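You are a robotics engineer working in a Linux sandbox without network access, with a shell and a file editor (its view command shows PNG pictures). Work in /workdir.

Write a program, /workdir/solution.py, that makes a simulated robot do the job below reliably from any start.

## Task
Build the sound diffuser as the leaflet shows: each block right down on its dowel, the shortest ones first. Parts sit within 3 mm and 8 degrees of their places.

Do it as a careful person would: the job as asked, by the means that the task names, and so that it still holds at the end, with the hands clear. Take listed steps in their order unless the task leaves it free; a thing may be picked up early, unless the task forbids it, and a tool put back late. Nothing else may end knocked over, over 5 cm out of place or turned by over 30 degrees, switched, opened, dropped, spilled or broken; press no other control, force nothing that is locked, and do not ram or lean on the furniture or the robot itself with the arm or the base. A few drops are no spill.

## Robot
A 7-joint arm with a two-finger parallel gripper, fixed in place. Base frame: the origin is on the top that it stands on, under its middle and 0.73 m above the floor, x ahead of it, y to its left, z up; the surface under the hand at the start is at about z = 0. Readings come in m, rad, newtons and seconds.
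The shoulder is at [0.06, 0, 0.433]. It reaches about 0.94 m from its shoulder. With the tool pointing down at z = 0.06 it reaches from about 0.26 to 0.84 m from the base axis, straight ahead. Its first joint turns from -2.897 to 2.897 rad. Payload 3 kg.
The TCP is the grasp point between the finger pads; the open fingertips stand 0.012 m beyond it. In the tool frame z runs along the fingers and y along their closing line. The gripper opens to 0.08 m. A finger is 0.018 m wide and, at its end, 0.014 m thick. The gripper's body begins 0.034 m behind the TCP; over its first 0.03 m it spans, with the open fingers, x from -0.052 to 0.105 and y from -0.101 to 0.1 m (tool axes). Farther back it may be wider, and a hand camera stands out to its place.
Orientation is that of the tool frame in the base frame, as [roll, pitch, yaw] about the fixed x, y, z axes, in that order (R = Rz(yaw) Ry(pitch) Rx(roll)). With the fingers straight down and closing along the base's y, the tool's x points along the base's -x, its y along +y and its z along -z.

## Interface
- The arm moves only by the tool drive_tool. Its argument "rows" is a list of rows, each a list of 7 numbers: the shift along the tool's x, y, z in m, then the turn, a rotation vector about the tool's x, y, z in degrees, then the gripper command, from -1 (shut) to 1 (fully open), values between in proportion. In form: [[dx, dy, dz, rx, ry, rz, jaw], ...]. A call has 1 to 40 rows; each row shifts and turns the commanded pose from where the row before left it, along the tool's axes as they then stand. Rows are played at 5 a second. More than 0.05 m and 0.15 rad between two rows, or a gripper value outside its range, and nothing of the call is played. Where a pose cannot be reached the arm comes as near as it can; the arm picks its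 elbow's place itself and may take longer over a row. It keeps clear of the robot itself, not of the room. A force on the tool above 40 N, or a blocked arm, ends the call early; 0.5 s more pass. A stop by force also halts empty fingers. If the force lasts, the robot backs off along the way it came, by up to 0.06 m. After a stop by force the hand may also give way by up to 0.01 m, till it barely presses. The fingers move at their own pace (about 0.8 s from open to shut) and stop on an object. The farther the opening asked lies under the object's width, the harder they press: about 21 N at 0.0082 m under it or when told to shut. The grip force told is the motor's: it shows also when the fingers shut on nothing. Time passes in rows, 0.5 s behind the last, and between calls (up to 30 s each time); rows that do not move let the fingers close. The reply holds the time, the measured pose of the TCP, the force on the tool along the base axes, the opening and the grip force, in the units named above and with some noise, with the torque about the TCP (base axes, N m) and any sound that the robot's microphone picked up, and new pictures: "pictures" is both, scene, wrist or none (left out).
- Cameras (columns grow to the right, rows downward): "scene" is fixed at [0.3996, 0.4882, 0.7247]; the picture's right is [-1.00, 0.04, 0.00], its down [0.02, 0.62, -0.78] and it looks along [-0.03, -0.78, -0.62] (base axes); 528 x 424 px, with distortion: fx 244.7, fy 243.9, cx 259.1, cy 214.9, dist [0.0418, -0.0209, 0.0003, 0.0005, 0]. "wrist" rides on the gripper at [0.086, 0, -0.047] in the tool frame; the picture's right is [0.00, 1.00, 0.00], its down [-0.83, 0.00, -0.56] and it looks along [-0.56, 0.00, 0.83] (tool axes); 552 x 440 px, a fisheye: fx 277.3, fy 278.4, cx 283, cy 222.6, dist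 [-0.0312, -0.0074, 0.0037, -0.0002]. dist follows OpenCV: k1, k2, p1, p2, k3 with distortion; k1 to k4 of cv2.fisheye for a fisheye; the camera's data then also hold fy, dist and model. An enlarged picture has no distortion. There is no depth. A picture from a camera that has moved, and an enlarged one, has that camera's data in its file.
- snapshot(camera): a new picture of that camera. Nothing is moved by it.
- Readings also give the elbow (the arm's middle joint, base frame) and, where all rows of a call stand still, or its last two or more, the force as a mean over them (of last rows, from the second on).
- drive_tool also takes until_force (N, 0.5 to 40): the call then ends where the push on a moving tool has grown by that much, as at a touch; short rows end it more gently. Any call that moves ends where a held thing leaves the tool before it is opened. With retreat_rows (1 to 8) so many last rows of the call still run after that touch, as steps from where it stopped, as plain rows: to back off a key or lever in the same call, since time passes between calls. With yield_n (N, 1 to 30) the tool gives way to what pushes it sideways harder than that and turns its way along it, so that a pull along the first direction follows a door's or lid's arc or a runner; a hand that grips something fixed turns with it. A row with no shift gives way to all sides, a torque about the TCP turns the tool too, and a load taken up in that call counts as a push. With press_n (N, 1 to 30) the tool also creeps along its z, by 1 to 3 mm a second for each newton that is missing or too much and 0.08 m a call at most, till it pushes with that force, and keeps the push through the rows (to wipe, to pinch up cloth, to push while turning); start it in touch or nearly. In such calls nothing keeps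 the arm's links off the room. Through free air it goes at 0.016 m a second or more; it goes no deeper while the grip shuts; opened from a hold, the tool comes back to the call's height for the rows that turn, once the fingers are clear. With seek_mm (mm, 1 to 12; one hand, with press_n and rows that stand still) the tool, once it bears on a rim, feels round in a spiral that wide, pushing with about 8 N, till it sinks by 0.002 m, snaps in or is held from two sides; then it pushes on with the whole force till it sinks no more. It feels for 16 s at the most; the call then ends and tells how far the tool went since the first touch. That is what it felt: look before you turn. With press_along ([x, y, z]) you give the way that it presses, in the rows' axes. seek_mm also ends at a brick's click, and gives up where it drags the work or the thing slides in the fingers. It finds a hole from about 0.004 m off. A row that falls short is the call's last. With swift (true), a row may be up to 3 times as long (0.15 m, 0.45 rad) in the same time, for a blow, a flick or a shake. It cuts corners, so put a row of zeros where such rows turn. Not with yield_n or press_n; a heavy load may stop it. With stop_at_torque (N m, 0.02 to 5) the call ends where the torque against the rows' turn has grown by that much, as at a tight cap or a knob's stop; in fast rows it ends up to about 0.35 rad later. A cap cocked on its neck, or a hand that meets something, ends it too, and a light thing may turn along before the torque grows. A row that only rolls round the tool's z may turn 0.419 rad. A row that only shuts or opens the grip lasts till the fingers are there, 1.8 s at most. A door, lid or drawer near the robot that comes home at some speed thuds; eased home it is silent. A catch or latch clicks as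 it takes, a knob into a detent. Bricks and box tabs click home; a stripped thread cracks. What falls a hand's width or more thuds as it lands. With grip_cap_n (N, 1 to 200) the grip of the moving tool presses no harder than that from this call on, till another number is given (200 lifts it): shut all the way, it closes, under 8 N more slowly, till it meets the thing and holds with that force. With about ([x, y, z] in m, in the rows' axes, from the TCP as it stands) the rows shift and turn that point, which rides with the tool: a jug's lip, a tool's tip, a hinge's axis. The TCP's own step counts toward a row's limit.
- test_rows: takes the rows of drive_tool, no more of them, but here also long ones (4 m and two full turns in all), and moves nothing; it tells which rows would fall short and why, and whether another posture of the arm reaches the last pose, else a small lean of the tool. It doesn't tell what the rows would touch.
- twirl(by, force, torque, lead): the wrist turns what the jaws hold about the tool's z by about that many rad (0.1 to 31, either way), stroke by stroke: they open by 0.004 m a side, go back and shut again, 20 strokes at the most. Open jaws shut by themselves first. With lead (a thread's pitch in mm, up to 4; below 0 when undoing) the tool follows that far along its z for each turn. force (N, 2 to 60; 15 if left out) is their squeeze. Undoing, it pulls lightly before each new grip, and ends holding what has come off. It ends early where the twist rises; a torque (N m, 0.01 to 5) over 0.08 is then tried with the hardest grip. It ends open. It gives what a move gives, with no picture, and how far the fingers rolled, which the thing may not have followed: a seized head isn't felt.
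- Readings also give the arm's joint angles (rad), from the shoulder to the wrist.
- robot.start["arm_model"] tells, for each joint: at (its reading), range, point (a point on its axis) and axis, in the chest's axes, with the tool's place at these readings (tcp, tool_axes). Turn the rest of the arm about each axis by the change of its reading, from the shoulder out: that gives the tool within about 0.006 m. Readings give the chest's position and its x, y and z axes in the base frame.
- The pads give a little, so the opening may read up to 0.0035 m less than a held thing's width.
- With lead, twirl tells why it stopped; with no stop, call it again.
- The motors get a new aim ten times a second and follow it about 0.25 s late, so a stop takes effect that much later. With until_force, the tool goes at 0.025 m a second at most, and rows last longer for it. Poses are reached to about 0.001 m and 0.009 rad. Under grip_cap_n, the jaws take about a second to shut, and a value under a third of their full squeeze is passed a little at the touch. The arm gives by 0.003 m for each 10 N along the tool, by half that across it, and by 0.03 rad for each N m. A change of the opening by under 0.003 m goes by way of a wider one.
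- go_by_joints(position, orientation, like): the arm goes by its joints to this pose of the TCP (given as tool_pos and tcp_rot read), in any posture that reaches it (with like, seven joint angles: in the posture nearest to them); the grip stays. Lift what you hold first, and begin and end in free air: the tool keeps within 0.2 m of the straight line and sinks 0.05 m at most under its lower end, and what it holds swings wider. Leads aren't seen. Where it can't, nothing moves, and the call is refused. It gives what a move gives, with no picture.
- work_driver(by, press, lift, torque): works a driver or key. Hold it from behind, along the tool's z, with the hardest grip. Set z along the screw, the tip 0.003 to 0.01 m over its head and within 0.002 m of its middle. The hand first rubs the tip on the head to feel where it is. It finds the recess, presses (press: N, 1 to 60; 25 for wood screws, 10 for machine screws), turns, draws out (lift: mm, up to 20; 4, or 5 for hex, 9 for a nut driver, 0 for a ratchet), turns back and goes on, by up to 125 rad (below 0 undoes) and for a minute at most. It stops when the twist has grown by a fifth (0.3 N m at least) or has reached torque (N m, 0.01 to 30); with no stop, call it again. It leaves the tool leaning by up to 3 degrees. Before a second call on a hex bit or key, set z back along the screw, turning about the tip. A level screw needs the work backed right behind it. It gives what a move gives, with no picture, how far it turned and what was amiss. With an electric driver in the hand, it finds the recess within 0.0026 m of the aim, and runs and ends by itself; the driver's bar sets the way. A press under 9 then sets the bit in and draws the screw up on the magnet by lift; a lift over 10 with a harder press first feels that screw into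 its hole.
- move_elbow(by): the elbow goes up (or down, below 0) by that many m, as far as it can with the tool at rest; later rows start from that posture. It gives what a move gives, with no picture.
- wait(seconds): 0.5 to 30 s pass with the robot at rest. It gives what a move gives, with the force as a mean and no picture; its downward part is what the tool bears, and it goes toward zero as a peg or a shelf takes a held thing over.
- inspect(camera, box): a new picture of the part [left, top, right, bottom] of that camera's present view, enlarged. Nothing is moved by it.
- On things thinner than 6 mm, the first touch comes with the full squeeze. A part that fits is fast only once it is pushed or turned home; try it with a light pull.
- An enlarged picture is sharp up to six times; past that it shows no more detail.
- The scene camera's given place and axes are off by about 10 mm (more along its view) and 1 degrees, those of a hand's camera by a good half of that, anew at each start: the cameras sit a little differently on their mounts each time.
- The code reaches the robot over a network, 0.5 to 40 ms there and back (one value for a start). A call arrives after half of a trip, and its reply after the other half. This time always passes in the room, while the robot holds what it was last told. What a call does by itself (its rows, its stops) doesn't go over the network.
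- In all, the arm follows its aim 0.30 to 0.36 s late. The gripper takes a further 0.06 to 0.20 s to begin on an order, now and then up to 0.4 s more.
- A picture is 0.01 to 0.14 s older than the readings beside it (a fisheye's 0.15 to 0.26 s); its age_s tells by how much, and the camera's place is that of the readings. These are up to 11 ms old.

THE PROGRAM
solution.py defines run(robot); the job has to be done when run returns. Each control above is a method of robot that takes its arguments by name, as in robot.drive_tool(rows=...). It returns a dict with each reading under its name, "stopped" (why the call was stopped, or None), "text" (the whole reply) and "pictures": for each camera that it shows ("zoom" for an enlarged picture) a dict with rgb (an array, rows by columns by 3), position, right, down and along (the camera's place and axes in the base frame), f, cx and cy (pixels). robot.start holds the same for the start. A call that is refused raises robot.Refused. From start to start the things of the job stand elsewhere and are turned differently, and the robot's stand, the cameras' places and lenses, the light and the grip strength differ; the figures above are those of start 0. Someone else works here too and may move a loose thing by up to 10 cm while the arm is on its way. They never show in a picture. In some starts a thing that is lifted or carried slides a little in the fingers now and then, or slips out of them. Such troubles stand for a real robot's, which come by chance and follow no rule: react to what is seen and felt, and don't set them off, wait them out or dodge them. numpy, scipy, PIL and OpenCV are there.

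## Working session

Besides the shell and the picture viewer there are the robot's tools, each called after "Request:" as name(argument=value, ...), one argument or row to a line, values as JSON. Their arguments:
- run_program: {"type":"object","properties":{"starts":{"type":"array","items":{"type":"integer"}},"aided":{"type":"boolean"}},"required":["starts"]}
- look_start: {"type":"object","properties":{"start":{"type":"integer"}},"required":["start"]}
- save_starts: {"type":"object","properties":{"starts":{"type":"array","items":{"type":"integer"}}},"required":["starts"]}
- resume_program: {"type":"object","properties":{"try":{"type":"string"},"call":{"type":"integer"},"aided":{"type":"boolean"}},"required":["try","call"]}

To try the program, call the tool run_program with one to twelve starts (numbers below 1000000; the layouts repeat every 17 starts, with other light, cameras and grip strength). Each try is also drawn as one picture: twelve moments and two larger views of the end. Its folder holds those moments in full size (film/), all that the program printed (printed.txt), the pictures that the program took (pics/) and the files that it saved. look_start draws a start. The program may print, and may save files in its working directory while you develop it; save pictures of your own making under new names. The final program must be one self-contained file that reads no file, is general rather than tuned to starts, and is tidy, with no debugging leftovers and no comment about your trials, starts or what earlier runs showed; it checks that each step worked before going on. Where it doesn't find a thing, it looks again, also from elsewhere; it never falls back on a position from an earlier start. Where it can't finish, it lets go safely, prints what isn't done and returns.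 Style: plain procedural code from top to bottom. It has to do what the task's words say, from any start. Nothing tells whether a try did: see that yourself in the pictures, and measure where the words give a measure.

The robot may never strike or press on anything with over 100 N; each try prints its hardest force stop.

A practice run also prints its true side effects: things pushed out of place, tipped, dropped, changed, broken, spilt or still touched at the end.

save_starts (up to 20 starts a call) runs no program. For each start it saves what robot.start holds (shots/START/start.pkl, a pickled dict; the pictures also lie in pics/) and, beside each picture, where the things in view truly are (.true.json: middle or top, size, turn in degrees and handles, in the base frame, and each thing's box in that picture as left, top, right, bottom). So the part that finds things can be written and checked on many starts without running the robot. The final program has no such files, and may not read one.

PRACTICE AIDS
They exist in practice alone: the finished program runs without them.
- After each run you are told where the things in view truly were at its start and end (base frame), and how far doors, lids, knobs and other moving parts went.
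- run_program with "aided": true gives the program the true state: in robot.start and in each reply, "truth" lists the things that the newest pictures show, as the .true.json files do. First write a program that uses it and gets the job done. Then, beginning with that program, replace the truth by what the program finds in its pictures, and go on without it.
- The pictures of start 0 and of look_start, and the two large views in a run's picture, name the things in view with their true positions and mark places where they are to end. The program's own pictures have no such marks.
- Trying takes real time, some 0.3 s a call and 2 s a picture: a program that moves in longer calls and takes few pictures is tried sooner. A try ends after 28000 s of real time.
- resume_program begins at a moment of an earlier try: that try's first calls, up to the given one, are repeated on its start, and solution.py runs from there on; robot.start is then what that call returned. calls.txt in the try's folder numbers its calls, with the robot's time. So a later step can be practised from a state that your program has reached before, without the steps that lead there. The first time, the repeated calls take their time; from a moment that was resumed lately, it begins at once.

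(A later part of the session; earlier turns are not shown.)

```bash
cd /workdir && cat src/p4.py src/p5.py
```

```text
# ---------------------------------------------------------------- the arm's kinematics and its clearance

def learn_arm(start):
    model, chest = start["arm_model"], np.array(start["chest position"])
    S["arm"] = {"at": np.array(model["at"]), "range": np.array(model["range"]),
                "points": np.array(model["point"]) + chest, "axes": unit(np.array(model["axis"])),
                "p": np.array(model["tcp"]) + chest, "R": Rotation.from_matrix(model["tool_axes"]).as_matrix().T}
    S["pivot"] = S["arm"]["points"][0] * [1, 1, 0]


def forward(q):
    """For rows of joint angles: the tool's place and axes, and each joint's point and axis."""
    arm = S["arm"]
    R, shift, points, axes = np.tile(np.eye(3), (len(q), 1, 1)), np.zeros((len(q), 3)), [], []
    for point, axis, angle in zip(arm["points"], arm["axes"], (q - arm["at"]).T[..., None, None]):
        points.append(R @ point + shift)
        axes.append(R @ axis)
        cross = np.cross(np.eye(3), axis)
        R = R @ (np.eye(3) + np.sin(angle) * cross + (1 - np.cos(angle)) * (cross @ cross))
        shift = points[-1] - R @ point
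    return R @ arm["p"] + shift, R @ arm["R"], np.stack(points, 1), np.stack(axes, 1)


def inverse(p, R, seeds, rounds=40):
    """Joint angles near the seeds for rows of tool poses, kept off the joints' ends, and which rows were reached."""
    low, high = S["arm"]["range"].T + [[0.03], [-0.03]]
    q, reached = np.clip(seeds, low, high), np.zeros(len(seeds), bool)
    for _ in range(rounds):
        rest = np.flatnonzero(~reached)
        if len(rest) == 0:
            break
        place, axes, points, spins = forward(q[rest])
        miss = np.hstack([p[rest] - place, 0.3 * turn_between(axes, R[rest])])
        reached[rest] = np.linalg.norm(miss, axis=1) < 2e-4
        slopes = np.concatenate([np.cross(spins, place[:, None] - points), 0.3 * spins], 2)
        for _ in range(2):
            step = (slopes @ np.linalg.solve(slopes.swapaxes(1, 2) @ slopes + 2e-4 * np.eye(6), miss[..., None]))[..., 0]
            slopes[((q[rest] <= low) & (step < 0)) | ((q[rest] >= high) & (step > 0))] = 0
        q[rest] = np.clip(q[rest] + step / np.maximum(np.abs(step).max(1, keepdims=True) / 0.4, 1), low, high)
    return q, reached


def bearing(p):
    return np.arctan2(p[..., 1], p[..., 0] - S["pivot"][0])


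def distance_out(p):
    return np.linalg.norm((p - S["pivot"])[..., :2], axis=-1)


def plain_posture(p, R):
    """Rough joint angles for rows of tool poses, with the elbow up and the whole arm in one upright plane."""
    q = np.tile([0, -0.1, 0, 2.7, 0, 0.6, 0], (len(p), 1))
    q[:, 0] = bearing(p)
    middle = S["arm"]["range"][6].mean()
    q[:, 6] = (q[:, 0] - np.arctan2(-R[:, 0, 1], R[:, 1, 1]) - middle + np.pi) % (2 * np.pi) - np.pi + middle
    return q


def gaps(first, second):
    """For pairs of boxes, the widest gap along any axis that could part them; below zero where they overlap."""
    a, b = first[:, 4], second[:, 4]
    apart = np.einsum("nij,nj->ni", first[:, 1:4], second[:, 0] - first[:, 0])
    cosine = first[:, 1:4] @ second[:, 1:4].swapaxes(1, 2)
    size = np.abs(cosine)
    by_first = np.abs(apart) - a - np.einsum("nij,nj->ni", size, b)
    by_second = np.abs(np.einsum("nij,ni->nj", cosine, apart)) - b - np.einsum("nij,ni->nj", size, a)
    i, k = [1, 2, 0], [2, 0, 1]
    by_edges = (np.abs(apart[:, k, None] * cosine[:, i] - apart[:, i, None] * cosine[:, k])
                - a[:, i, None] * size[:, k] - a[:, k, None] * size[:, i]
                - b[:, None, i] * size[:, :, k] - b[:, None, k] * size[:, :, i]) / np.sqrt(np.maximum(1 - size ** 2, 1e-3))
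    return np.maximum(np.maximum(by_first, by_second).max(1), by_edges.max((1, 2)))


def point_gaps(points, boxes):
    """Distance from each point to each box."""
    local = points @ boxes[:, 1:4].reshape(-1, 3).T - np.einsum("bij,bj->bi", boxes[:, 1:4], boxes[:, 0]).ravel()
    beyond = np.maximum(np.abs(local) - boxes[:, 4].ravel(), 0).reshape(*points.shape[:-1], -1, 3)
    return np.sqrt(np.einsum("...i,...i", beyond, beyond))


def clearance(parts, p, R, obstacles, enough=0.03):
    """For rows of poses of a body made of boxes, its least gap to the obstacles."""
    moving = placed(parts, p, R)
    pose, part, other = np.nonzero(
        point_gaps(moving[:, :, 0], obstacles) < (np.linalg.norm(parts[:, 4], axis=1) + enough)[:, None])
    least = np.full(len(p), enough)
    np.minimum.at(least, pose, gaps(moving[pose, part], obstacles[other]))
    return least


def arm_clearance(q, obstacles):
    """For rows of joint angles, the least gap of the elbow, forearm and wrist, taken as balls."""
    _, _, points, axes = forward(q)
    elbow, wrist, flange, side = points[:, 3], points[:, 4], points[:, 6], axes[:, 5]
    balls = [elbow + (wrist - elbow) * share for share in (0, 0.3, 0.55, 0.8, 1)] + [flange]
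    balls += [wrist + (elbow - wrist) * share + side * 0.075 * sign for share in (0, 0.2) for sign in (1, -1)]
    spaces = point_gaps(np.stack(balls, 1), obstacles) - 0.06
    own = (obstacles[:, None, 0] == STAND[1:, 0]).all(-1).any(-1)
    return np.minimum(spaces[:, :, ~own].min((1, 2)), spaces[:, 3:6, own].min((1, 2), initial=1))


def room():
    """The desk, the robot's stand and, as far as they are known, the jig and the wall behind the leaflet."""
    boxes = [STAND, box([-2, -2, -0.2], [2, 2, 0])[None]]
    if "jig" in S:
        inner, outer = PLATE_SIDE / 2 + 0.001, PLATE_SIDE / 2 + 0.012
        stops = [box(np.multiply(signs, low), np.multiply(signs, [outer, outer, STOP_TOP]))
                 for signs in ([1, 1, 1], [1, -1, 1], [-1, 1, 1], [-1, -1, 1])
                 for low in ([inner, 0.05, 0], [0.05, inner, 0])]
        boxes.append(placed([box(BOARD * [-0.5, -0.5, 0], BOARD * [0.5, 0.5, 1]), *stops], *S["jig"]))
    if "wall" in S:
        boxes.append(S["wall"])
    return np.concatenate(boxes)


def bulk(thing):
    """A thing as an obstacle: the plate with its dowels, the leaflet with the prop behind it."""
    parts = body_boxes(thing["kind"])
    if thing["kind"] == "plate":
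        reach = np.array([DOWEL_WIDTH / 2, DOWEL_WIDTH / 2, 0])
        parts = [*parts, *(box(cell_place(cell) - reach, cell_place(cell) + reach + Z * DOWEL_HEIGHT)
                           for cell in S["pattern"] if cell not in S["built"])]
    if thing["kind"] == "leaflet":
        parts = grown(parts, [0, 0, 0.06])
        parts[:, 0, 2] -= 0.06
    return placed(parts, thing["p"], thing["R"])


def obstacles(*skip):
    return np.concatenate([room(), *(bulk(thing) for thing in S["things"] if not any(thing is s for s in skip))])


def load_boxes():
    """The hand and what it holds, in the tool frame."""
    parts = hand_boxes(S["reading"]["gripper_width"])
    held = S["held"]
    return np.concatenate([parts, placed(body_boxes(held["kind"]), *held["in hand"])]) if held else parts


# ---------------------------------------------------------------- routes through free air

JOINT_REACH = np.array([0.35, 0.35, 0.25, 0.35, 0.15, 0.2, 0.1])


def leaning(bearings, leans, spins):
    """Tool axes that point down and lean back towards the robot; with no spin, the camera is on the robot's side."""
    angles = np.stack(np.broadcast_arrays(bearings, np.pi + leans, spins), -1)
    return Rotation.from_euler("ZYZ", angles).as_matrix()


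def around(bearings, radii, heights):
    return S["pivot"] + np.stack(np.broadcast_arrays(radii * np.cos(bearings), radii * np.sin(bearings), heights), -1)


def posture_clearance(q, world):
    """Least gap of arm, hand and load; none where the plate would be carried aslant."""
    p, R, _, _ = forward(q)
    least = np.minimum(clearance(load_boxes(), p, R, world), arm_clearance(q, world))
    if S["held"] and S["held"]["kind"] == "plate":
        least[(R @ S["held"]["in hand"][1])[:, 2, 2] < np.cos(0.12)] = -1
    return least


def stepping_stones(ends, count):
    """Random postures over the ground between two given ones, some of them close to either."""
    random = S["random"].uniform
    p, R, _, _ = forward(ends)
    which = np.arange(count) % 2
    turns = random(bearing(p).min() - 0.25, bearing(p).max() + 0.25, count)
    places = around(turns, random(0.19, distance_out(p).max() + 0.06, count),
                    p[:, 2].min() + random(0, 1, count) ** 1.5 * (max(p[:, 2].max(), 0.28) + 0.05 - p[:, 2].min()))
    spins = random(ends[:, 6].min() - 0.8, ends[:, 6].max() + 0.8, count)
    axes = leaning(turns, random(0, 0.55, count), spins)
    level = random(0, 1, count) < (1 if S["held"] and S["held"]["kind"] == "plate" else 0.4)
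    axes[level] = (turn(np.outer(turns - bearing(p)[which] - spins + ends[which, 6], Z)) @ R[which])[level]
    seeds = plain_posture(places, axes)
    near = np.arange(count) % 5 == 0
    places[near] = (p[which] + random([-0.05, -0.05, 0], [0.05, 0.05, 0.12], (count, 3)))[near]
    axes[near] = (turn(random(-1, 1, (count, 3)) * [0.1, 0.1, 0.6]) @ R[which])[near]
    seeds[near] = ends[which[near]]
    q, reached = inverse(places, axes, seeds, 25)
    return q[reached]


def route(start, goal, margin=0.012):
    """Postures that lead from one to the other in straight joint moves, clear of everything and low with a load."""
    world = obstacles(S["held"])
    nodes = np.array([start, goal])
    room_at = posture_clearance(nodes, world)

    def is_free(a, b):
        count = 3 + int(np.abs(nodes[a] - nodes[b]) @ JOINT_REACH / 0.012)
        need = min(margin, room_at[a] - 0.002, room_at[b] - 0.002)
        line = np.linspace(nodes[a], nodes[b], count)
        sag = forward(line)[0][:, 2]
        if sag.min() < min(sag[0], sag[-1]) - 0.04:
            return False
        return all(posture_clearance(part, world).min() >= need for part in (line[1::3], line))

    if is_free(0, 1) and not (S["held"] and np.abs(start - goal) @ JOINT_REACH > 0.4):
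        return [goal]
    for count in (1000 if S["held"] else 400, 1500, 3000):
        stones = stepping_stones(nodes[:2], count)
        spaces = posture_clearance(stones, world)
        nodes, room_at = np.vstack([nodes[:2], stones[spaces > margin]]), np.r_[room_at[:2], spaces[spaces > margin]]
        length = cdist(nodes * JOINT_REACH, nodes * JOINT_REACH)
        height = forward(nodes)[0][:, 2]
        toll = 1 + (6 * (height - height[:2].min()).clip(0) if S["held"] else 0) + 0.004 / room_at.clip(0.005)
        cost = (length + 3 * length ** 2 + 0.02) * (toll + toll[:, None])
        near = length <= np.sort(length)[:, min(40, len(nodes) - 1), None]
        cost[~(near | near.T)] = 0
        tried = set()
        for _ in range(250):
            before = dijkstra(csr_matrix(cost), indices=1, return_predecessors=True)[1]
            path = [0]
            while before[path[-1]] >= 0:
                path.append(before[path[-1]])
            if len(path) == 1:
                break
            for a, b in zip(path, path[1:]):
                if (a, b) not in tried and not is_free(a, b):
                    cost[a, b] = cost[b, a] = 0
                tried.add((a, b))
            if all(cost[a, b] for a, b in zip(path, path[1:])):
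                kept = [0]
                for here, after in zip(path[1:], path[2:]):
                    if not is_free(kept[-1], after):
                        kept.append(here)
                return [*nodes[kept[1:]], goal]
    return None


# ---------------------------------------------------------------- choosing grips

# Starts for the search of a posture: plain, elbow swung to either side, and wrist turned to either side.
POSTURE_SHIFTS = np.array([[0, 0, 0, 0, 0, 0, 0]] + [
    np.multiply(shift, [sign, 1, sign, 1, sign, 1, sign]) for sign in (1, -1)
    for shift in ([-0.6, 0, 0.7, 0, 0, 0, 0], [0.6, 0.7, 0, 0.2, 1.2, 0, -0.5], [-1.0, 0.6, 1.2, 0.2, -1.2, 0, 1.0])])


def tracks(p, R, world):
    """For rows of tool paths, each a few poses: the best posture to begin each in, and its cost."""
    each = len(POSTURE_SHIFTS)
    seeds = (plain_posture(p[:, 0], R[:, 0])[:, None] + POSTURE_SHIFTS).reshape(-1, 7)
    p, R = np.repeat(p, each, 0), np.repeat(R, each, 0)
    first, good = inverse(p[:, 0], R[:, 0], seeds)
    q, cost = first.copy(), np.zeros(len(first))
    for index in range(p.shape[1]):
        rows = np.flatnonzero(good)
        if len(rows):
            after, reached = inverse(p[rows, index], R[rows, index], q[rows], 12)
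            good[rows] = reached & (np.abs(after - q[rows]).max(1) < 0.6) & (arm_clearance(after, world) > 0.008)
            q[rows] = after
        slack = np.minimum(q - S["arm"]["range"][:, 0], S["arm"]["range"][:, 1] - q)
        cost = np.maximum(cost, np.abs(q[:, 2]) + np.abs(q[:, 4]) + 8 * (0.15 - slack).clip(0).sum(1))
    cost = np.where(good, cost, np.inf).reshape(-1, each)
    return first.reshape(-1, each, 7)[np.arange(len(cost)), cost.argmin(1)], cost.min(1)


def strokes(p, R, rise, world):
    """The same for paths straight down to each tool pose from so far above it."""
    heights = np.outer(rise, np.linspace(1, 0, 4))
    return tracks(p[:, None] + heights[..., None] * Z, np.repeat(R[:, None], 4, 1), world)


def is_upright(block):
    return block["R"][2, 2] > 0.9


def grips(block):
    """Ways to take a block from above: tool place, tool axes, the width held, and how awkward each is."""
    axes, half = block["R"].T, body_boxes(block["kind"])[0, 4]
    rising = np.abs(axes[:, 2]).argmax()
    up = axes[rising] * np.sign(axes[rising, 2])
    lines = [(axes[index], SIDE, 0) for index in (0, 1) if index != rising]
    if rising == 2:
        lines += [(unit(axes[0] + sign * axes[1]), SIDE * 2 ** 0.5, 3) for sign in (1, -1)]
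    rows = []
    for line, width, awkward in lines:
        for closing in (line, -line):
            level = np.cross(closing, -up)
            shifts = [0] if width > SIDE else [0, -0.006, 0.006] if rising == 2 else np.array([0, -0.5, 0.5]) * half[2]
            for lean in np.radians([0, 10, -10, 20, -20, 30, -30, 40, 45, 50, 60, 65]):
                R = np.column_stack([level, closing, -up]) @ turn(Y * lean)
                tips = 0.012 * np.cos(lean) + 0.009 * abs(np.sin(lean))
                for deep in (0.019, 0.0125) if rising == 2 else (0.024, 0.017):
                    for shift in shifts:
                        p = block["p"] + up * (half[rising] - deep + tips) + level * shift
                        rows.append((p, R, width, awkward + 2.5 * lean ** 2 + 0.8 * (deep < 0.018) + 0.7 * (shift != 0)))
    return [np.array(column) for column in zip(*rows)]


def stroke_clearance(parts, p, R, world, heights=(0, 0.008, 0.02, 0.035, 0.05)):
    return np.min([clearance(parts, p + Z * height, R, world, 0.012) for height in heights], 0)


def tool_for(in_hand, p, R):
    """The tool pose that brings a held thing to a given pose."""
    axes = R @ np.swapaxes(in_hand[1], -1, -2)
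    return p - (axes @ in_hand[0][..., None])[..., 0], axes


def pose_in_hand(thing, p, R):
    back = np.swapaxes(R, -1, -2)
    return (back @ (thing["p"] - p)[..., None])[..., 0], back @ thing["R"]


def rise_for(parts, p, R, world, least=0.05):
    """How far a body has to go straight up from a pose to be in the open, and its least gap on the way."""
    heights = np.arange(least, 0.135, 0.01)
    spaces = clearance(parts, p + np.outer(heights, Z), np.tile(R, (len(heights), 1, 1)), world, 0.018)
    best = (spaces - heights * 0.02).argmax()
    return heights[best], spaces[:best + 1].min()


def plan_picks(block, goals):
    """Feasible grips on a block after which it can be set down in one of the goal poses, each with its cost."""
    world = obstacles()
    p, R, width, cost = grips(block)
    opening, space = np.zeros(len(p)), np.full(len(p), -1.0)
    for held in np.unique(width):
        for spare in (0.007, 0.012, 0.020):
            rows = np.flatnonzero(width == held)
            found = stroke_clearance(hand_boxes(held + spare), p[rows], R[rows], world)
            better = found > space[rows]
            opening[rows[better]], space[rows[better]] = held + spare, found[better]
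    cost += 500 * (0.007 - space).clip(0)
    rows = np.flatnonzero(space > 0.002)
    others, in_hand = obstacles(block), pose_in_hand(block, p[rows], R[rows])
    landing = np.full(len(rows), -1.0)
    for goal in goals:
        there = tool_for(in_hand, *goal)
        for held in np.unique(width[rows]):
            found = clearance(hand_boxes(held + 0.006), *there, others, 0.006)
            landing = np.where(width[rows] == held, np.maximum(landing, found), landing)
    cost[rows] += 300 * (0.006 - landing)
    rows = rows[landing > 0.0015]
    rows = rows[np.argsort(cost[rows])[:60]]
    if len(rows) == 0:
        return []
    rise = np.zeros(len(rows))
    for index, row in enumerate(rows):
        load = placed(body_boxes(block["kind"]), *pose_in_hand(block, p[row], R[row]))
        rise[index], least = rise_for(np.concatenate([hand_boxes(opening[row]), load]), p[row], R[row], others)
        cost[row] += np.inf if least < 0.001 else 0
    q, strain = strokes(p[rows], R[rows], rise, world)
    return [{"block": block, "in hand": pose_in_hand(block, p[row], R[row]), "width": width[row], "opening": opening[row],
             "rise": rise[index], "q": q[index], "cost": cost[row] + strain[index]}
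            for index, row in enumerate(rows) if np.isfinite(cost[row] + strain[index])]


def plan_landing(goals):
    """Of some poses for the held thing, the easiest to lower it into: its number, the height to start from, a posture."""
    held, parts = S["held"], load_boxes()
    world, now = obstacles(held), np.array(S["reading"]["joint angles"])
    p, R = tool_for(held["in hand"], *(np.array(column) for column in zip(*goals)))
    space = clearance(hand_boxes(held["width"] + 0.005), p, R, world, 0.008)
    rise = np.array([rise_for(parts, *pose, world, 0.02)[0] for pose in zip(p, R)])
    q, cost = strokes(p, R, rise, world)
    cost += 300 * (0.008 - space) + np.abs(q - now) @ JOINT_REACH + np.where(space > -0.002, 0, np.inf)
    return [(index, rise[index], q[index]) for index in np.argsort(cost) if np.isfinite(cost[index])]


def plan_view_pose(target, towards, distance, side=None):
    """Postures, best first, with the camera on a given side of a point and looking at it."""
    random, count = S["random"], 240
    towards, now = unit(np.array(towards, float)), np.array(S["reading"]["joint angles"])
    back = unit(towards + random.normal(0, 1, (count, 3)) * np.linspace(0.02, 0.3, count)[:, None])
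    across = unit(np.cross(random.normal(0, 1, (count, 3)), back))
    sight = np.stack([np.cross(across, -back), across, -back], -1)
    R = sight @ turn(np.outer(random.uniform(0.2, 0.65, count), Y))
    p = target + back * distance * random.uniform(0.95, 1.15, (count, 1)) - R @ CAMERA_IN_HAND
    q, reached = inverse(p, R, plain_posture(p, R), 25)
    cost = 6 * np.linalg.norm(back - towards, axis=1) + np.abs(q - now) @ JOINT_REACH + np.abs(q[:, 2]) + np.abs(q[:, 4])
    if side is not None:
        cost -= 2 * R[:, :, 0] @ side
    good = reached & (posture_clearance(q, obstacles(S["held"])) > 0.02) & (p[:, 2] > S["lowest look"])
    return q[good][np.argsort(cost[good])]


# ---------------------------------------------------------------- choosing where to work

def free_spots(views):
    """Places on the bare desk beside the jig, and how far each is from anything that is not bare desk."""
    plan = plan_view(views, 0, ["pale", "dark", "edge"], S["things"])
    bare = (cv2.blur(plan["pale"] + plan["dark"], (5, 5)) > 0.55) & (cv2.blur(np.abs(plan["edge"]), (3, 3)) < 0.45)
    spread = cv2.distanceTransform(np.uint8(bare & ~on_board(GRID)), cv2.DIST_L2, 5)[::5, ::5] * STEP
    _, patches = cv2.connectedComponents(np.uint8(spread > 0.04))
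    good = (patches > 0) & np.isin(patches, patches[on_board(GRID[::5, ::5], 0.06)])
    return np.insert(GRID[::5, ::5][good], 2, 0, 1), spread[good]


def elbow_room(spots, *skip):
    """Level distance from each spot to the nearest thing that stands higher than the jig."""
    world = obstacles(*skip)
    world = world[world[:, 0, 2] + (np.abs(world[:, 1:4, 2]) * world[:, 4]).sum(1) > STOP_TOP + 0.002]
    return np.min([point_gaps(spots * [1, 1, 0] + Z * z, world).min(1) for z in (0.02, 0.085)], 0)


def building_site(plate):
    """A place on the desk with room for the plate and for the hand all round it, near the first blocks."""
    spots, spread = S["desk"]
    first = min(loose_blocks(), key=lambda block: HEIGHT[block["kind"]])
    cost = (np.linalg.norm(spots - first["p"], axis=1) + 10 * (0.14 - spread).clip(0)
            + 3 * (0.2 - elbow_room(spots, plate)).clip(0) + 3 * (np.abs(distance_out(spots) - 0.45) - 0.05).clip(0))
    cost[spread < 0.105] = np.inf
    if not np.isfinite(cost.min(initial=np.inf)):
        raise Trouble("there is no free place to build on")
    return spots[cost.argmin()] + Z * PLATE_THICK


def parking_spot(block):
    """A place on the desk where a block can be set down and taken again from any side."""
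    spots, spread = S["desk"]
    cost = (0.5 * np.linalg.norm(spots - block["p"], axis=1) + 5 * (0.08 - spread).clip(0)
            + 8 * (0.14 - elbow_room(spots, block)).clip(0) + 3 * (np.abs(distance_out(spots) - 0.43) - 0.08).clip(0))
    return spots[cost.argmin()]


def plan_plate_exit(plate):
    """A grip on two dowels, and a way out for the plate: up over the stops, aside from under the stand, up again.

    Returns the posture to begin in and the tool's poses from above the dowels on."""
    world, everything = obstacles(plate), obstacles()
    low, high = np.r_[plate["p"][:2], STOP_TOP + 0.007 + PLATE_THICK], STAND[0, 0, 2] + 0.035 + PLATE_THICK
    low[2] = max(low[2], plate["p"][2] + 0.012)
    slab = body_boxes("plate")
    slab[0, [0, 4], 2] += DOWEL_HEIGHT / 2
    moves = np.array([(*shift, spin) for shift in lattice(*[np.arange(-0.09, 0.091, 0.005)] * 2)
                      for spin in np.radians(np.arange(-45, 46, 7.5))])
    stages = [(0, low[2]), (0.34, low[2]), (0.67, low[2]), (1, low[2]), *((1, z) for z in np.linspace(low[2], high, 5)[1:])]
    level = turn(Z * np.arctan2(plate["R"][1, 0], plate["R"][0, 0]))

    def poses(moves, share, z):
        return np.insert(low[:2] + moves[:, :2] * share, 2, z, 1), turn(np.outer(moves[:, 2] * share, Z)) @ level

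    space = np.full(len(moves), 0.015)
    tall = world[world[:, 0, 2] > STOP_TOP]
    for stage in stages[:0:-1]:
        space = np.minimum(space, clearance(slab, *poses(moves, *stage), tall, 0.015))
        moves, space = moves[space > 0.002], space[space > 0.002]
        if len(moves) == 0:
            raise Trouble("the plate has no way out")
    cost = -400 * space + 5 * np.linalg.norm(moves[:, :2], axis=1) + 0.3 * np.abs(moves[:, 2])
    order = np.argsort(cost)[:24]
    path = [poses(moves[order], *stage) for stage in stages]
    options = []
    for heading in np.radians([45, 135, 225, 315]):
        for lean in np.radians([0, 10, -10, 20, -20, 28]):
            R = plate["R"] @ leaning(heading, lean, 0)
            p = plate["p"] + plate["R"][:, 2] * (0.012 * np.cos(lean) + 0.009 * abs(np.sin(lean)) + 0.002)
            if stroke_clearance(hand_boxes(0.078), p[None], R[None], world)[0] > 0.005:
                tool = [tool_for(pose_in_hand(plate, p, R), *pose) for pose in path]
                least = np.min([clearance(hand_boxes(0.065), *pose, world, 0.012) for pose in tool], 0)
                for row in np.flatnonzero(least > 0.005):
                    options.append(([p + Z * 0.07, p, *(pose[0][row] for pose in tool)], [R, R, *(pose[1][row] for pose in tool)],
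                                    cost[order[row]] - 300 * least[row] + 2 * lean ** 2))
    if not options:
        raise Trouble("the plate's dowels cannot be gripped")
    p, R, cost = (np.array(column) for column in zip(*options))
    q, strain = tracks(p, R, everything)
    best = (cost + strain).argmin()
    if not np.isfinite(strain[best]):
        raise Trouble("the plate is out of reach")
    return q[best], list(zip(p[best], R[best]))
```

```bash
cd /workdir && cat src/p6.py src/devtail.py
```

```text
# ---------------------------------------------------------------- moving

def act(name, **arguments):
    """One call to the robot. Keeps the readings and the held thing's pose up to date; returns why it stopped early."""
    try:
        S["reading"] = getattr(S["robot"], name)(**arguments)
    except S["robot"].Refused as refusal:
        raise Trouble(f"the robot refused a move: {refusal}")
    held = S["held"]
    if held:
        p, R = tool_pose()
        held["p"], held["R"] = p + R @ held["in hand"][0], R @ held["in hand"][1]
        if S["reading"]["gripper_width"] < min(held["width"], SIDE) - 0.01:
            S["held"] = None
            del held["in hand"]
            raise Trouble(f"the {held['kind']} part slipped out of the fingers")
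    return S["reading"]["stopped"]


def set_jaw(opening):
    S["jaw"] = float(np.clip(opening / 0.04 - 1, -1, 1))
    act("drive_tool", rows=[[0, 0, 0, 0, 0, 0, S["jaw"]]] * 3)


def glide(p, R, pace=0.012, guard=None):
    """Straight to a pose, by so many metres a row; with a guard in newtons, it ends at a touch and says so."""
    here, axes = tool_pose()
    spin = Rotation.from_matrix(axes.T @ R).as_rotvec()
    count = max(int(np.ceil(max(np.linalg.norm(p - here) / pace, np.linalg.norm(spin) / (8 * pace)))), 1)
    rows = [[*((p - here) @ axes @ turn(spin * index / count) / count), *np.degrees(spin / count), S["jaw"]]
            for index in range(count)]
    rows = np.array(rows + [[0, 0, 0, 0, 0, 0, S["jaw"]]]).tolist()
    for first in range(0, len(rows), 40):
        if act("drive_tool", rows=rows[first:first + 40], **({"until_force": guard} if guard else {})):
            return True
    return False


def slide(p, R, pace=0.005, guard=5):
    """A guarded straight move that is not meant to touch anything."""
    if glide(p, R, pace, guard):
        raise Trouble("the hand was stopped on its way: " + S["reading"]["stopped"])


def lift(height):
    p, R = tool_pose()
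    glide(p + Z * height, R)


def swing(q):
    p, R, _, _ = forward(q[None])
    if act("go_by_joints", position=p[0].tolist(), orientation=Rotation.from_matrix(R[0]).as_euler("xyz").tolist(),
           like=q.tolist()):
        raise Trouble("the arm was stopped on its way: " + S["reading"]["stopped"])


def travel(goals):
    """Goes to the first of some postures that a clear route leads to, and returns its number."""
    for index, goal in enumerate(goals[:3]):
        way = route(np.array(S["reading"]["joint angles"]), goal)
        if way:
            for q in way:
                swing(q)
            return index
    raise Trouble("no clear route was found")


def look():
    act("wait", seconds=0.5)
    return make_view(S["robot"].snapshot(camera="wrist")["pictures"]["wrist"], S["reading"])


def look_at(target, towards, distance, side=None):
    """A view of a point from a given side, as a list that is empty if there is no way to get one."""
    postures = plan_view_pose(target, towards, distance, side)
    if len(postures) == 0:
        return []
    travel(postures)
    return [look()]


def take_hold(thing, width):
    set_jaw(0)
    if abs(S["reading"]["gripper_width"] - width) > 0.005:
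        set_jaw(width + 0.01)
        raise Trouble(f"the fingers did not close on the {thing['kind']} part")
    thing.update({"in hand": pose_in_hand(thing, *tool_pose()), "width": width})
    S["held"] = thing


def let_go(spare):
    held, S["held"] = S["held"], None
    del held["in hand"]
    set_jaw(held["width"] + spare)


# ---------------------------------------------------------------- looking over the work

def sweep(bearings):
    """Views from a ring of poses close round the robot and high over the desk."""
    p, R = around(bearings, 0.24, 0.28), leaning(bearings, 0.35, 0)
    views = []
    for q in inverse(p, R, plain_posture(p, R))[0]:
        swing(q)
        views.append(look())
    return views


def board_views():
    """Views from above along the board, with the camera on the side away from the robot."""
    p, R = S["jig"]
    views = []
    places = [p + R[:, 0] * offset + Z * 0.05 for offset in (-0.3, -0.17, 0, 0.17, 0.3)]
    for place in sorted(places, key=lambda place: np.linalg.norm(place - tool_pose()[0]) * (place - p) @ (p - tool_pose()[0])):
        outward = unit((place - S["pivot"]) * [1, 1, 0])
        views += look_at(place, Z + 0.2 * outward, 0.26, outward)
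    return views


def place_wall(leaflet):
    """Takes everything behind the leaflet, along the whole board, for a wall."""
    p, R = S["jig"]
    R = R @ turn(Z * np.pi * (R[:, 1] @ (leaflet["p"] - p) < 0))
    sheet = solid(leaflet)[0]
    back = (sheet[0] - p) @ R[:, 1] + np.abs(sheet[1:4] @ R[:, 1]) @ sheet[4]
    S["wall"] = placed(box([-2, back + 0.02, 0], [2, back + 1, 2])[None], p, R)


def first_survey():
    """Finds the plate, the leaflet and the blocks, and learns how the camera sits on the hand."""
    p, _ = tool_pose()
    middle = bearing(p)
    glide(around(middle, 0.24, max(p[2], 0.3)), leaning(middle, 0.35, 0), 0.015)
    for step in np.radians([0, -45]):
        ring = around(np.array([middle + step]), 0.24, 0.28), leaning(np.array([middle + step]), 0.35, 0)
        swing(inverse(*ring, plain_posture(*ring))[0][0])
    views = sweep(middle + np.radians([-75, -50, -25, 0, 25, 50, 80, 110]))
    measure_grey(views)
    plate, dot = find_plate(views, BOARD[2], {})
    S["dot"] = dot
    fit(views, [plate], [], (10, 4), FLAT[:2], True, match_dot)
    fit(views, [plate], [], (4, 3, 2), FLAT, True)
    leaflet, S["pattern"], S["dot"] = find_leaflet(views)
    align_plate(plate, dot)
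    S.update(jig=find_jig(views, plate), plate=plate, things=[plate, leaflet])
    place_wall(leaflet)
    S["lowest look"] = 0.2
    views += board_views()
    fit(views, [plate], [], (10, 4), FLAT[:2], True, match_dot)
    fit(views, [plate], [], (4, 3, 2), FLAT, True)
    for kind in sorted(HEIGHT, key=HEIGHT.get, reverse=True):
        find_blocks(views, kind, missing(kind), S["things"])
    fit(views, S["things"], S["things"], (3, 2), FLAT, True)
    S["jig"] = find_jig(views, plate)
    S["desk"] = free_spots(views)
    S["lowest look"] = 0.05


def missing(kind):
    return list(S["pattern"].values()).count(kind) - sum(thing["kind"] == kind for thing in S["things"])


def refresh(view):
    """Fits the loose blocks near the hand to a new view; any that is not where it was is struck from the things."""
    p, _ = tool_pose()
    near = [block for block in loose_blocks() if block is not S["held"] and np.linalg.norm(block["p"] - p) < 0.22]
    gone = []
    for block in near:
        trial = dict(block)
        others = [thing for thing in S["things"] if thing is not block]
        fit([view], [trial], others, (8, 5, 3, 2))
        share, points = colour_match([view], trial, others)
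        if points >= 6 and share < 0.45:
            gone.append(block)
        elif trial["seen"] >= 15 and trial["agrees"] > 0.45:
            block.update(p=trial["p"], R=trial["R"])
    if gone:
        S["things"] = [thing for thing in S["things"] if not any(thing is block for block in gone)]
        raise Trouble("a block is no longer where it was")


def fit_held(view, reaches=(24, 12, 8, 4, 3, 2, 2)):
    """Measures how the held block sits between the fingers."""
    held = S["held"]
    p, R = tool_pose()
    ways = np.diag([0.004, 0.0005, 0.004, 0.01, 0.1, 0.01]) @ np.kron(np.eye(2), R.T)
    trial = dict(held)
    fit([view], [trial], [], reaches, ways)
    held["agrees"] = trial["agrees"]
    if trial["agrees"] > 0.4:
        held.update(p=trial["p"], R=trial["R"])
        held["in hand"] = pose_in_hand(held, p, R)


def settle_built():
    plate = S["plate"]
    for block in S["things"]:
        if "cell" in block:
            block["p"], block["R"] = seat_poses(block["cell"])[0]


def fit_plate(views, reaches=(8, 5, 3, 2, 2), calibrate=False):
    plate = S["plate"]
    trial = dict(plate)
    fit(views, [trial], [thing for thing in S["things"] if thing is not plate], reaches, FLAT, calibrate)
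    plate.update(agrees=trial["agrees"], seen=trial["seen"])
    if trial["seen"] < 20 or trial["agrees"] < 0.4:
        raise Trouble("the plate is no longer where it was")
    plate.update(p=trial["p"], R=trial["R"])
    settle_built()


# ---------------------------------------------------------------- the steps of the job

def plate_is_hemmed_in():
    plate, reach = S["plate"], PLATE_SIDE / 2 + 0.01
    room_needed = box([-reach, -reach, 0.02], [reach, reach, max(HEIGHT.values()) + 0.05])[None]
    return clearance(room_needed, plate["p"][None], plate["R"][None], obstacles(plate))[0] < 0


def move_plate():
    """Carries the plate by two dowels from under the robot's stand to the open desk."""
    plate = S["plate"]
    site = building_site(plate)
    q, path = plan_plate_exit(plate)
    in_hand, before = pose_in_hand(plate, *path[1]), plate["p"]
    set_jaw(0.078)
    travel([q])
    view = look()
    fit_plate([view], (5, 3, 2))
    refresh(view)
    p, R = tool_for(in_hand, plate["p"], plate["R"])
    slide(p + Z * 0.02, R)
    slide(p, R, 0.002, 3)
    take_hold(plate, PITCH * 2 ** 0.5 + DOWEL_WIDTH)
    glide(*path[2], 0.004)
    for pose in (path[5], path[-1]):
        slide(*pose, 0.004)
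    level = turn(Z * np.arctan2(S["jig"][1][1, 0], S["jig"][1][0, 0]))
    goals = [(site, level @ turn(Z * quarter * np.pi / 2)) for quarter in range(4)]
    set_down(goals, 0.014)
    calibrate_at_site()


def calibrate_at_site():
    """Looks at the plate from all four sides, which shows exactly how the camera sits and where the plate lies."""
    plate = S["plate"]
    views = []
    start = tool_pose()[1][:, 0] * [1, 1, 0]
    for quarter in range(4):
        side = unit(turn(Z * quarter * np.pi / 2) @ start)
        views += look_at(plate["p"], Z + 0.4 * side, 0.15 + 0.06 * (quarter % 2), side)
    fit(views, [plate], [], (10, 4), FLAT[:2], True, match_dot)
    fit_plate(views, (6, 4, 3, 2, 2), True)


def set_down(goals, spare):
    """Stands the held thing on the desk in one of some poses, lets go and draws back."""
    held = S["held"]
    landings = plan_landing(goals)
    index, rise, _ = landings[travel([q for _, _, q in landings])]
    if held["kind"] in HEIGHT:
        fit_held(look())
    p, R = tool_for(held["in hand"], *goals[index])
    if not glide(p + Z * 0.008, R, 0.004, 3):
        glide(p - Z * 0.005, R, 0.0008, 2)
    let_go(spare)
    held["p"], held["R"] = np.r_[held["p"][:2], goals[index][0][2]], goals[index][1]
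    lift(0.05)


def pick(plan):
    block = plan["block"]
    set_jaw(plan["opening"])
    travel([plan["q"]])
    refresh(look())
    p, R = tool_for(plan["in hand"], block["p"], block["R"])
    if stroke_clearance(hand_boxes(plan["opening"]), p[None], R[None], obstacles())[0] < 0.0005:
        raise Trouble("the fingers have no room at the block")
    slide(p + Z * 0.028, R)
    slide(p, R, 0.003, 3)
    take_hold(block, plan["width"])
    view = look()
    fit([view], [block], S["things"], (12, 8, 4, 3, 2))
    block["in hand"] = pose_in_hand(block, *tool_pose())
    lift(plan["rise"])


def seat_poses(cell):
    plate = S["plate"]
    p = plate["p"] + plate["R"] @ (cell_place(cell) + Z * HEIGHT[S["pattern"][cell]] / 2)
    return [(p, plate["R"] @ turn(Z * quarter * np.pi / 2)) for quarter in range(4)]


def first_contact(cell):
    """How high over its seat a block meets its neighbours or its dowel."""
    return max([DOWEL_HEIGHT] + [HEIGHT[kind] for other, kind in S["built"].items()
                                 if np.abs(np.subtract(other, cell)).max() == 1])


def seat(cell):
    """Lowers the held block on to its dowel, feeling for the way in if it lands on something."""
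    block = S["held"]
    landings = plan_landing(seat_poses(cell))
    quarter = landings[travel([q for _, _, q in landings])][0]
    entry = first_contact(cell)
    for attempt, shift in enumerate(SEARCH):
        if attempt in (0, 1, 6):
            view = look()
            fit_held(view)
            fit_plate([view])
        p, R = tool_for(block["in hand"], *seat_poses(cell)[quarter])
        p = p + S["plate"]["R"][:, :2] @ shift
        above = tool_pose()[0][2] - p[2]
        if above > entry + 0.005:
            glide(p + Z * (entry + 0.005), R, 0.005, 4)
        else:
            glide(p + Z * (above + 0.002), R, 0.001)
        for height, pace in ((entry - 0.004, 0.001), (DOWEL_HEIGHT + 0.003, 0.0025), (-0.003, 0.001)):
            if tool_pose()[0][2] - p[2] > height and glide(p + Z * height, R, pace, 3):
                break
        if tool_pose()[0][2] - p[2] < 0.003:
            break
        lift(0.003)
    else:
        raise Trouble(f"the {block['kind']} block would not go on to its dowel")
    let_go(0.005)
    block["cell"] = cell
    S["built"][cell] = block["kind"]
    settle_built()
    lift(0.045)


SEARCH = np.array([(0, 0), (0, 0), (1, 0), (-1, 0), (0, 1), (0, -1), (0, 0), (1, 1), (-1, -1), (1, -1), (-1, 1),
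                   (2, 0), (-2, 0), (0, 2), (0, -2)]) * 0.0011


def next_cell():
    todo = [cell for cell in S["pattern"] if cell not in S["built"]]
    return min(todo, key=lambda cell: HEIGHT[S["pattern"][cell]], default=None)


def build_step(cell):
    """Takes one block to its dowel or, if it cannot be held well enough for that, to the open desk."""
    blocks = [block for block in loose_blocks() if block["kind"] == S["pattern"][cell]]
    plans = [plan for block in blocks for plan in plan_picks(block, seat_poses(cell))]
    if not plans:
        raise Trouble("no block can be gripped")
    plan = min(plans, key=lambda plan: plan["cost"])
    pick(plan)
    if plan["width"] > SIDE:
        spot = parking_spot(plan["block"]) + Z * HEIGHT[plan["block"]["kind"]] / 2
        set_down([(spot, S["plate"]["R"] @ turn(Z * quarter * np.pi / 2)) for quarter in range(4)], 0.014)
    else:
        seat(cell)


def run(robot):
    S.clear()
    S.update(robot=robot, reading=robot.start, jaw=1.0, held=None, things=[], built={}, mount=np.zeros(6),
             random=np.random.default_rng(0))
    learn_arm(robot.start)
    first_survey()
    if plate_is_hemmed_in():
        move_plate()
    while next_cell():
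        build_step(next_cell())


# ---- development logging
import pickle as _pk, time as _tm, copy as _cp, traceback as _tb
np.set_printoptions(precision=2,suppress=True,linewidth=220)
_L=[]; _last={}
def _yaw(R): return np.degrees(np.arctan2(R[1,0],R[0,0]))
def _err(t):
    name='plate' if t['kind']=='plate' else t['kind']
    c=[x for x in _last.get('truth') or [] if name in x['name']]
    if not c: return ''
    x=min(c,key=lambda x:np.linalg.norm(np.array(x['centre'])-t['p']))
    d=(t['p']-np.array(x['centre']))*1000
    return 'err %s yaw %.1f tilt %s/%.1f'%(np.round(d,1),(_yaw(t['R'])-x.get('yaw',0)+45)%90-45,x.get('tilt'),np.degrees(np.arccos(min(1,abs(t['R'][2,2])))))
class _Robot:
    def __init__(s,r): s.r=r; s.start=r.start; s.Refused=r.Refused; s.n=0; s.pic=0
    def __getattr__(s,name):
        def f(**k):
            s.n+=1
            try: o=getattr(s.r,name)(**k)
            except s.r.Refused as e: print('#%d REFUSED'%s.n,name,e); raise
            if name=='snapshot':
                _last['truth']=o.get('truth'); s.pic+=1
                _L.append(dict(n=s.n,pic={k:(cv2.imencode('.png',v)[1] if k=='rgb' else v) for k,v in o['pictures']['wrist'].items()},reading={k:v for k,v in S['reading'].items() if k!='pictures'},truth=o.get('truth'),S=_cp.deepcopy({k:v for k,v in S.items() if k not in('robot','reading')})))
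            else:
                ex=[(k,o[k]) for k in o if k not in ('stopped','text','t','tool_pos','tcp_rot','force','mean force','ft_torque','gripper_width','finger_force','joint angles','elbow',"joints allow a turn about the tool's z of",'chest position','chest axes','pictures','truth','stops so far','taken')]
                if o['stopped'] or ex: print('  #%d %s z=%.4f w=%.4f F=%s: %s %s'%(s.n,name,o['tool_pos'][2],o['gripper_width'],o['force'],(o['stopped'] or '')[:150],ex or ''))
                if name=='go_by_joints':
                    dq=np.abs(np.array(o['joint angles'])-k['like']).max()
                    if dq>0.15: print('  #%d posture off by %.2f'%(s.n,dq),np.array(k['like']),np.array(o['joint angles']))
            return o
        return f
def _wrap(name,before=None,after=None):
    g=globals()[name]
    def f(*a,**k):
        if before: before(*a,**k)
        r=g(*a,**k)
        if after: after(r,*a,**k)
        return r
    globals()[name]=f
def _t(): return '#%d t=%.0f'%(S['robot'].n,S['reading']['t'])
def _pick(pl):
    p,R=tool_for(pl['in hand'],pl['block']['p'],pl['block']['R'])
    print(_t(),'PICK',pl['block']['kind'],np.round(pl['block']['p'],3).tolist(),'head %.0f lean %.0f w %.0f/%.0f rise %.2f cost %.1f'%(np.degrees(np.arctan2(R[0,1],-R[1,1])),np.degrees(np.arcsin(R[2,0])),pl['width']*1e3,pl['opening']*1e3,pl['rise'],pl['cost']),np.round(pl['q'],1))
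_wrap('pick',_pick,lambda r,pl:print('  in hand',pl['block']['in hand'][0]*1000,'w %.4f'%S['reading']['gripper_width']))
_wrap('take_hold',lambda t,w:print('  before grip',_err(t),'agrees %.2f'%t.get('agrees',0)))
_wrap('fit_held',None,lambda r,*a:print('  held',S['held']['in hand'][0]*1000,'agrees %.2f'%S['held']['agrees'],_err(S['held'])))
_wrap('fit_plate',None,lambda r,*a:print('  plate',S['plate']['p'][:2]*1000,'%.2f agrees %.2f of %d'%(_yaw(S['plate']['R']),S['plate']['agrees'],S['plate']['seen']),_err(S['plate'])))
_wrap('seat',lambda c:print(_t(),'SEAT',c))
_wrap('set_down',lambda *a:print(_t(),'SET DOWN',np.round(a[0][0][0],3).tolist()))
_wrap('let_go',lambda *a:print('  let go',_t(),'bottom %.1f'%(1000*(S['held']['p'][2]-HEIGHT.get(S['held']['kind'],2*PLATE_THICK)/2))))
_wrap('first_survey',None,lambda r:print(_t(),'SURVEY',len(S['things'])-2,'blocks; mount',S['mount'][:3]*1000,np.degrees(S['mount'][3:]),'min agrees %.2f'%min(t['agrees'] for t in S['things'])))
_wrap('calibrate_at_site',None,lambda r:print(_t(),'mount',S['mount'][:3]*1000,np.degrees(S['mount'][3:])))
_wrap('route',None,lambda r,*a,**k:(r is None or len(r)>3) and print('  route',r and len(r)))
_run=run
def run(robot):
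    try: _run(_Robot(robot))
    except Exception: print(_tb.format_exc()[-900:])
    finally: _pk.dump(_L,open('log.pkl','wb')); print('\n'*12+'END',_t(),'built',len(S['built']),'cpu %.0f'%_tm.process_time())
```

View /workdir/start0/pics/000_scene.png

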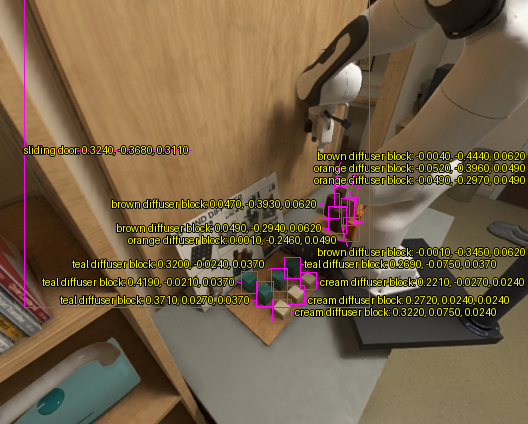

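```bash
cd /workdir && cat dev.py && ls runs runs/011_start8 && cat runs/011_start8/printed.txt | head -30 && tail -30 runs/011_start8/calls.txt | cut -c1-250
```

```text
import pickle,sys,time
src=''.join(open(f'/workdir/src/{n}.py').read() for n in PARTS)
exec(compile(src,'sol','exec'))
np.set_printoptions(precision=2,suppress=True,linewidth=200)
U_=np.array([1,1,0])/2**.5;N_=np.array([1,-1,0])/2**.5
def save(n,im): cv2.imwrite(n,np.ascontiguousarray(np.clip(im,0,255).astype(np.uint8)[...,::-1]) if im.ndim==3 else np.clip(im,0,255).astype(np.uint8))
def grid(ims,n):
    ims=list(ims)
    while len(ims)%n: ims.append(ims[0]*0)
    return np.vstack([np.hstack(ims[i:i+n]) for i in range(0,len(ims),n)])
STARTS=(1,2,3,4,7,8,10,13,15,22,23,26)
def survey_data(s):
    d=pickle.load(open(f'/workdir/runs/010_start{s}/survey.pkl','rb'))
    views=[make_view(x['pictures']['wrist'],x) for x in d[1:10]]
    tr={}
    for x in d:
        for t in x['truth']: tr[(t['name'],tuple(t['centre']))]=t
    return views,list(tr.values())
def from_truth(tr):
    out=[]
    for t in tr:
        if 'block' in t['name']: out.append(dict(kind=t['name'].split()[0],p=np.array([*t['centre'][:2],t['foot_top_z'][0]+t['size'][2]/2]),R=turn(Z*np.radians(t['yaw']))))
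    return out
def draw(view,things,k=2):
    im=cv2.resize(np.clip(view['rgb'],0,255).astype(np.uint8),None,fx=k,fy=k,interpolation=cv2.INTER_CUBIC)
    for t in things:
        f=match_edges(view,t,things,2)
        if len(f)==0: continue
        for uv,m,w in zip(project(view,f[:,:3]),f[:,6],f[:,7]):
            cv2.circle(im,tuple(np.round(((uv+.5)*k-.5)*8).astype(int)),8,(0,255,0) if abs(m)<.8 and w>.1 else (255,0,255),-1,cv2.LINE_AA,3)
    return im
def yaw(R): return np.degrees(np.arctan2(R[1,0],R[0,0]))
runs:
002_start2
003_start0
004_start0
005_start0
006_start0
007_start0
008_start0
009_start0
010_start1
010_start10
010_start13
010_start15
010_start2
010_start22
010_start23
010_start26
010_start3
010_start4
010_start7
010_start8
011_start8

runs/011_start8:
calls.txt
film
film.png
log.pkl
pics
printed.txt
solution.py
#25 REFUSED go_by_joints it found no way there; nothing moved
 run
    try: _run(_Robot(robot))
         ~~~~^^^^^^^^^^^^^^^
  File "solution.py", line 1407, in run
    first_survey()
    ~~~~~~~~~~~~^^
  File "solution.py", line 1448, in f
    r=g(*a,**k)
  File "solution.py", line 1181, in first_survey
    views = sweep(middle + np.radians([-75, -50, -25, 0, 25, 50, 80, 110]))
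  File "solution.py", line 1148, in sweep
    swing(q)
    ~~~~~^^^
  File "solution.py", line 1096, in swing
    if act("go_by_joints", position=p[0].tolist(), orientation=Rotation.from_matrix(R[0]).as_euler("xyz").tolist(),
       ~~~^^^^^^^^^^^^^^^^^^^^^^^^^^^^^^^^^^^^^^^^^^^^^^^^^^^^^^^^^^^^^^^^^^^^^^^^^^^^^^^^^^^^^^^^^^^^^^^^^^^^^^^^^
           like=q.tolist()):
           ^^^^^^^^^^^^^^^^
  File "solution.py", line 1052, in act
    raise Trouble(f"the robot refused a move: {refusal}")
<run_path>.Trouble: the robot refused a move: it found no way there; nothing moved








1 2.7 s drive_tool
2 4.0 s go_by_joints
3 6.1 s go_by_joints
4 7.9 s go_by_joints
5 8.9 s wait
6 8.9 s snapshot
7 10.6 s go_by_joints
8 11.6 s wait
9 11.7 s snapshot
10 13.3 s go_by_joints
11 14.4 s wait
12 14.4 s snapshot
13 16.0 s go_by_joints
14 17.1 s wait
15 17.1 s snapshot
16 18.7 s go_by_joints
17 19.8 s wait
18 19.8 s snapshot
19 21.4 s go_by_joints
20 22.5 s wait
21 22.5 s snapshot
22 24.3 s go_by_joints
23 25.3 s wait
24 25.3 s snapshot
```

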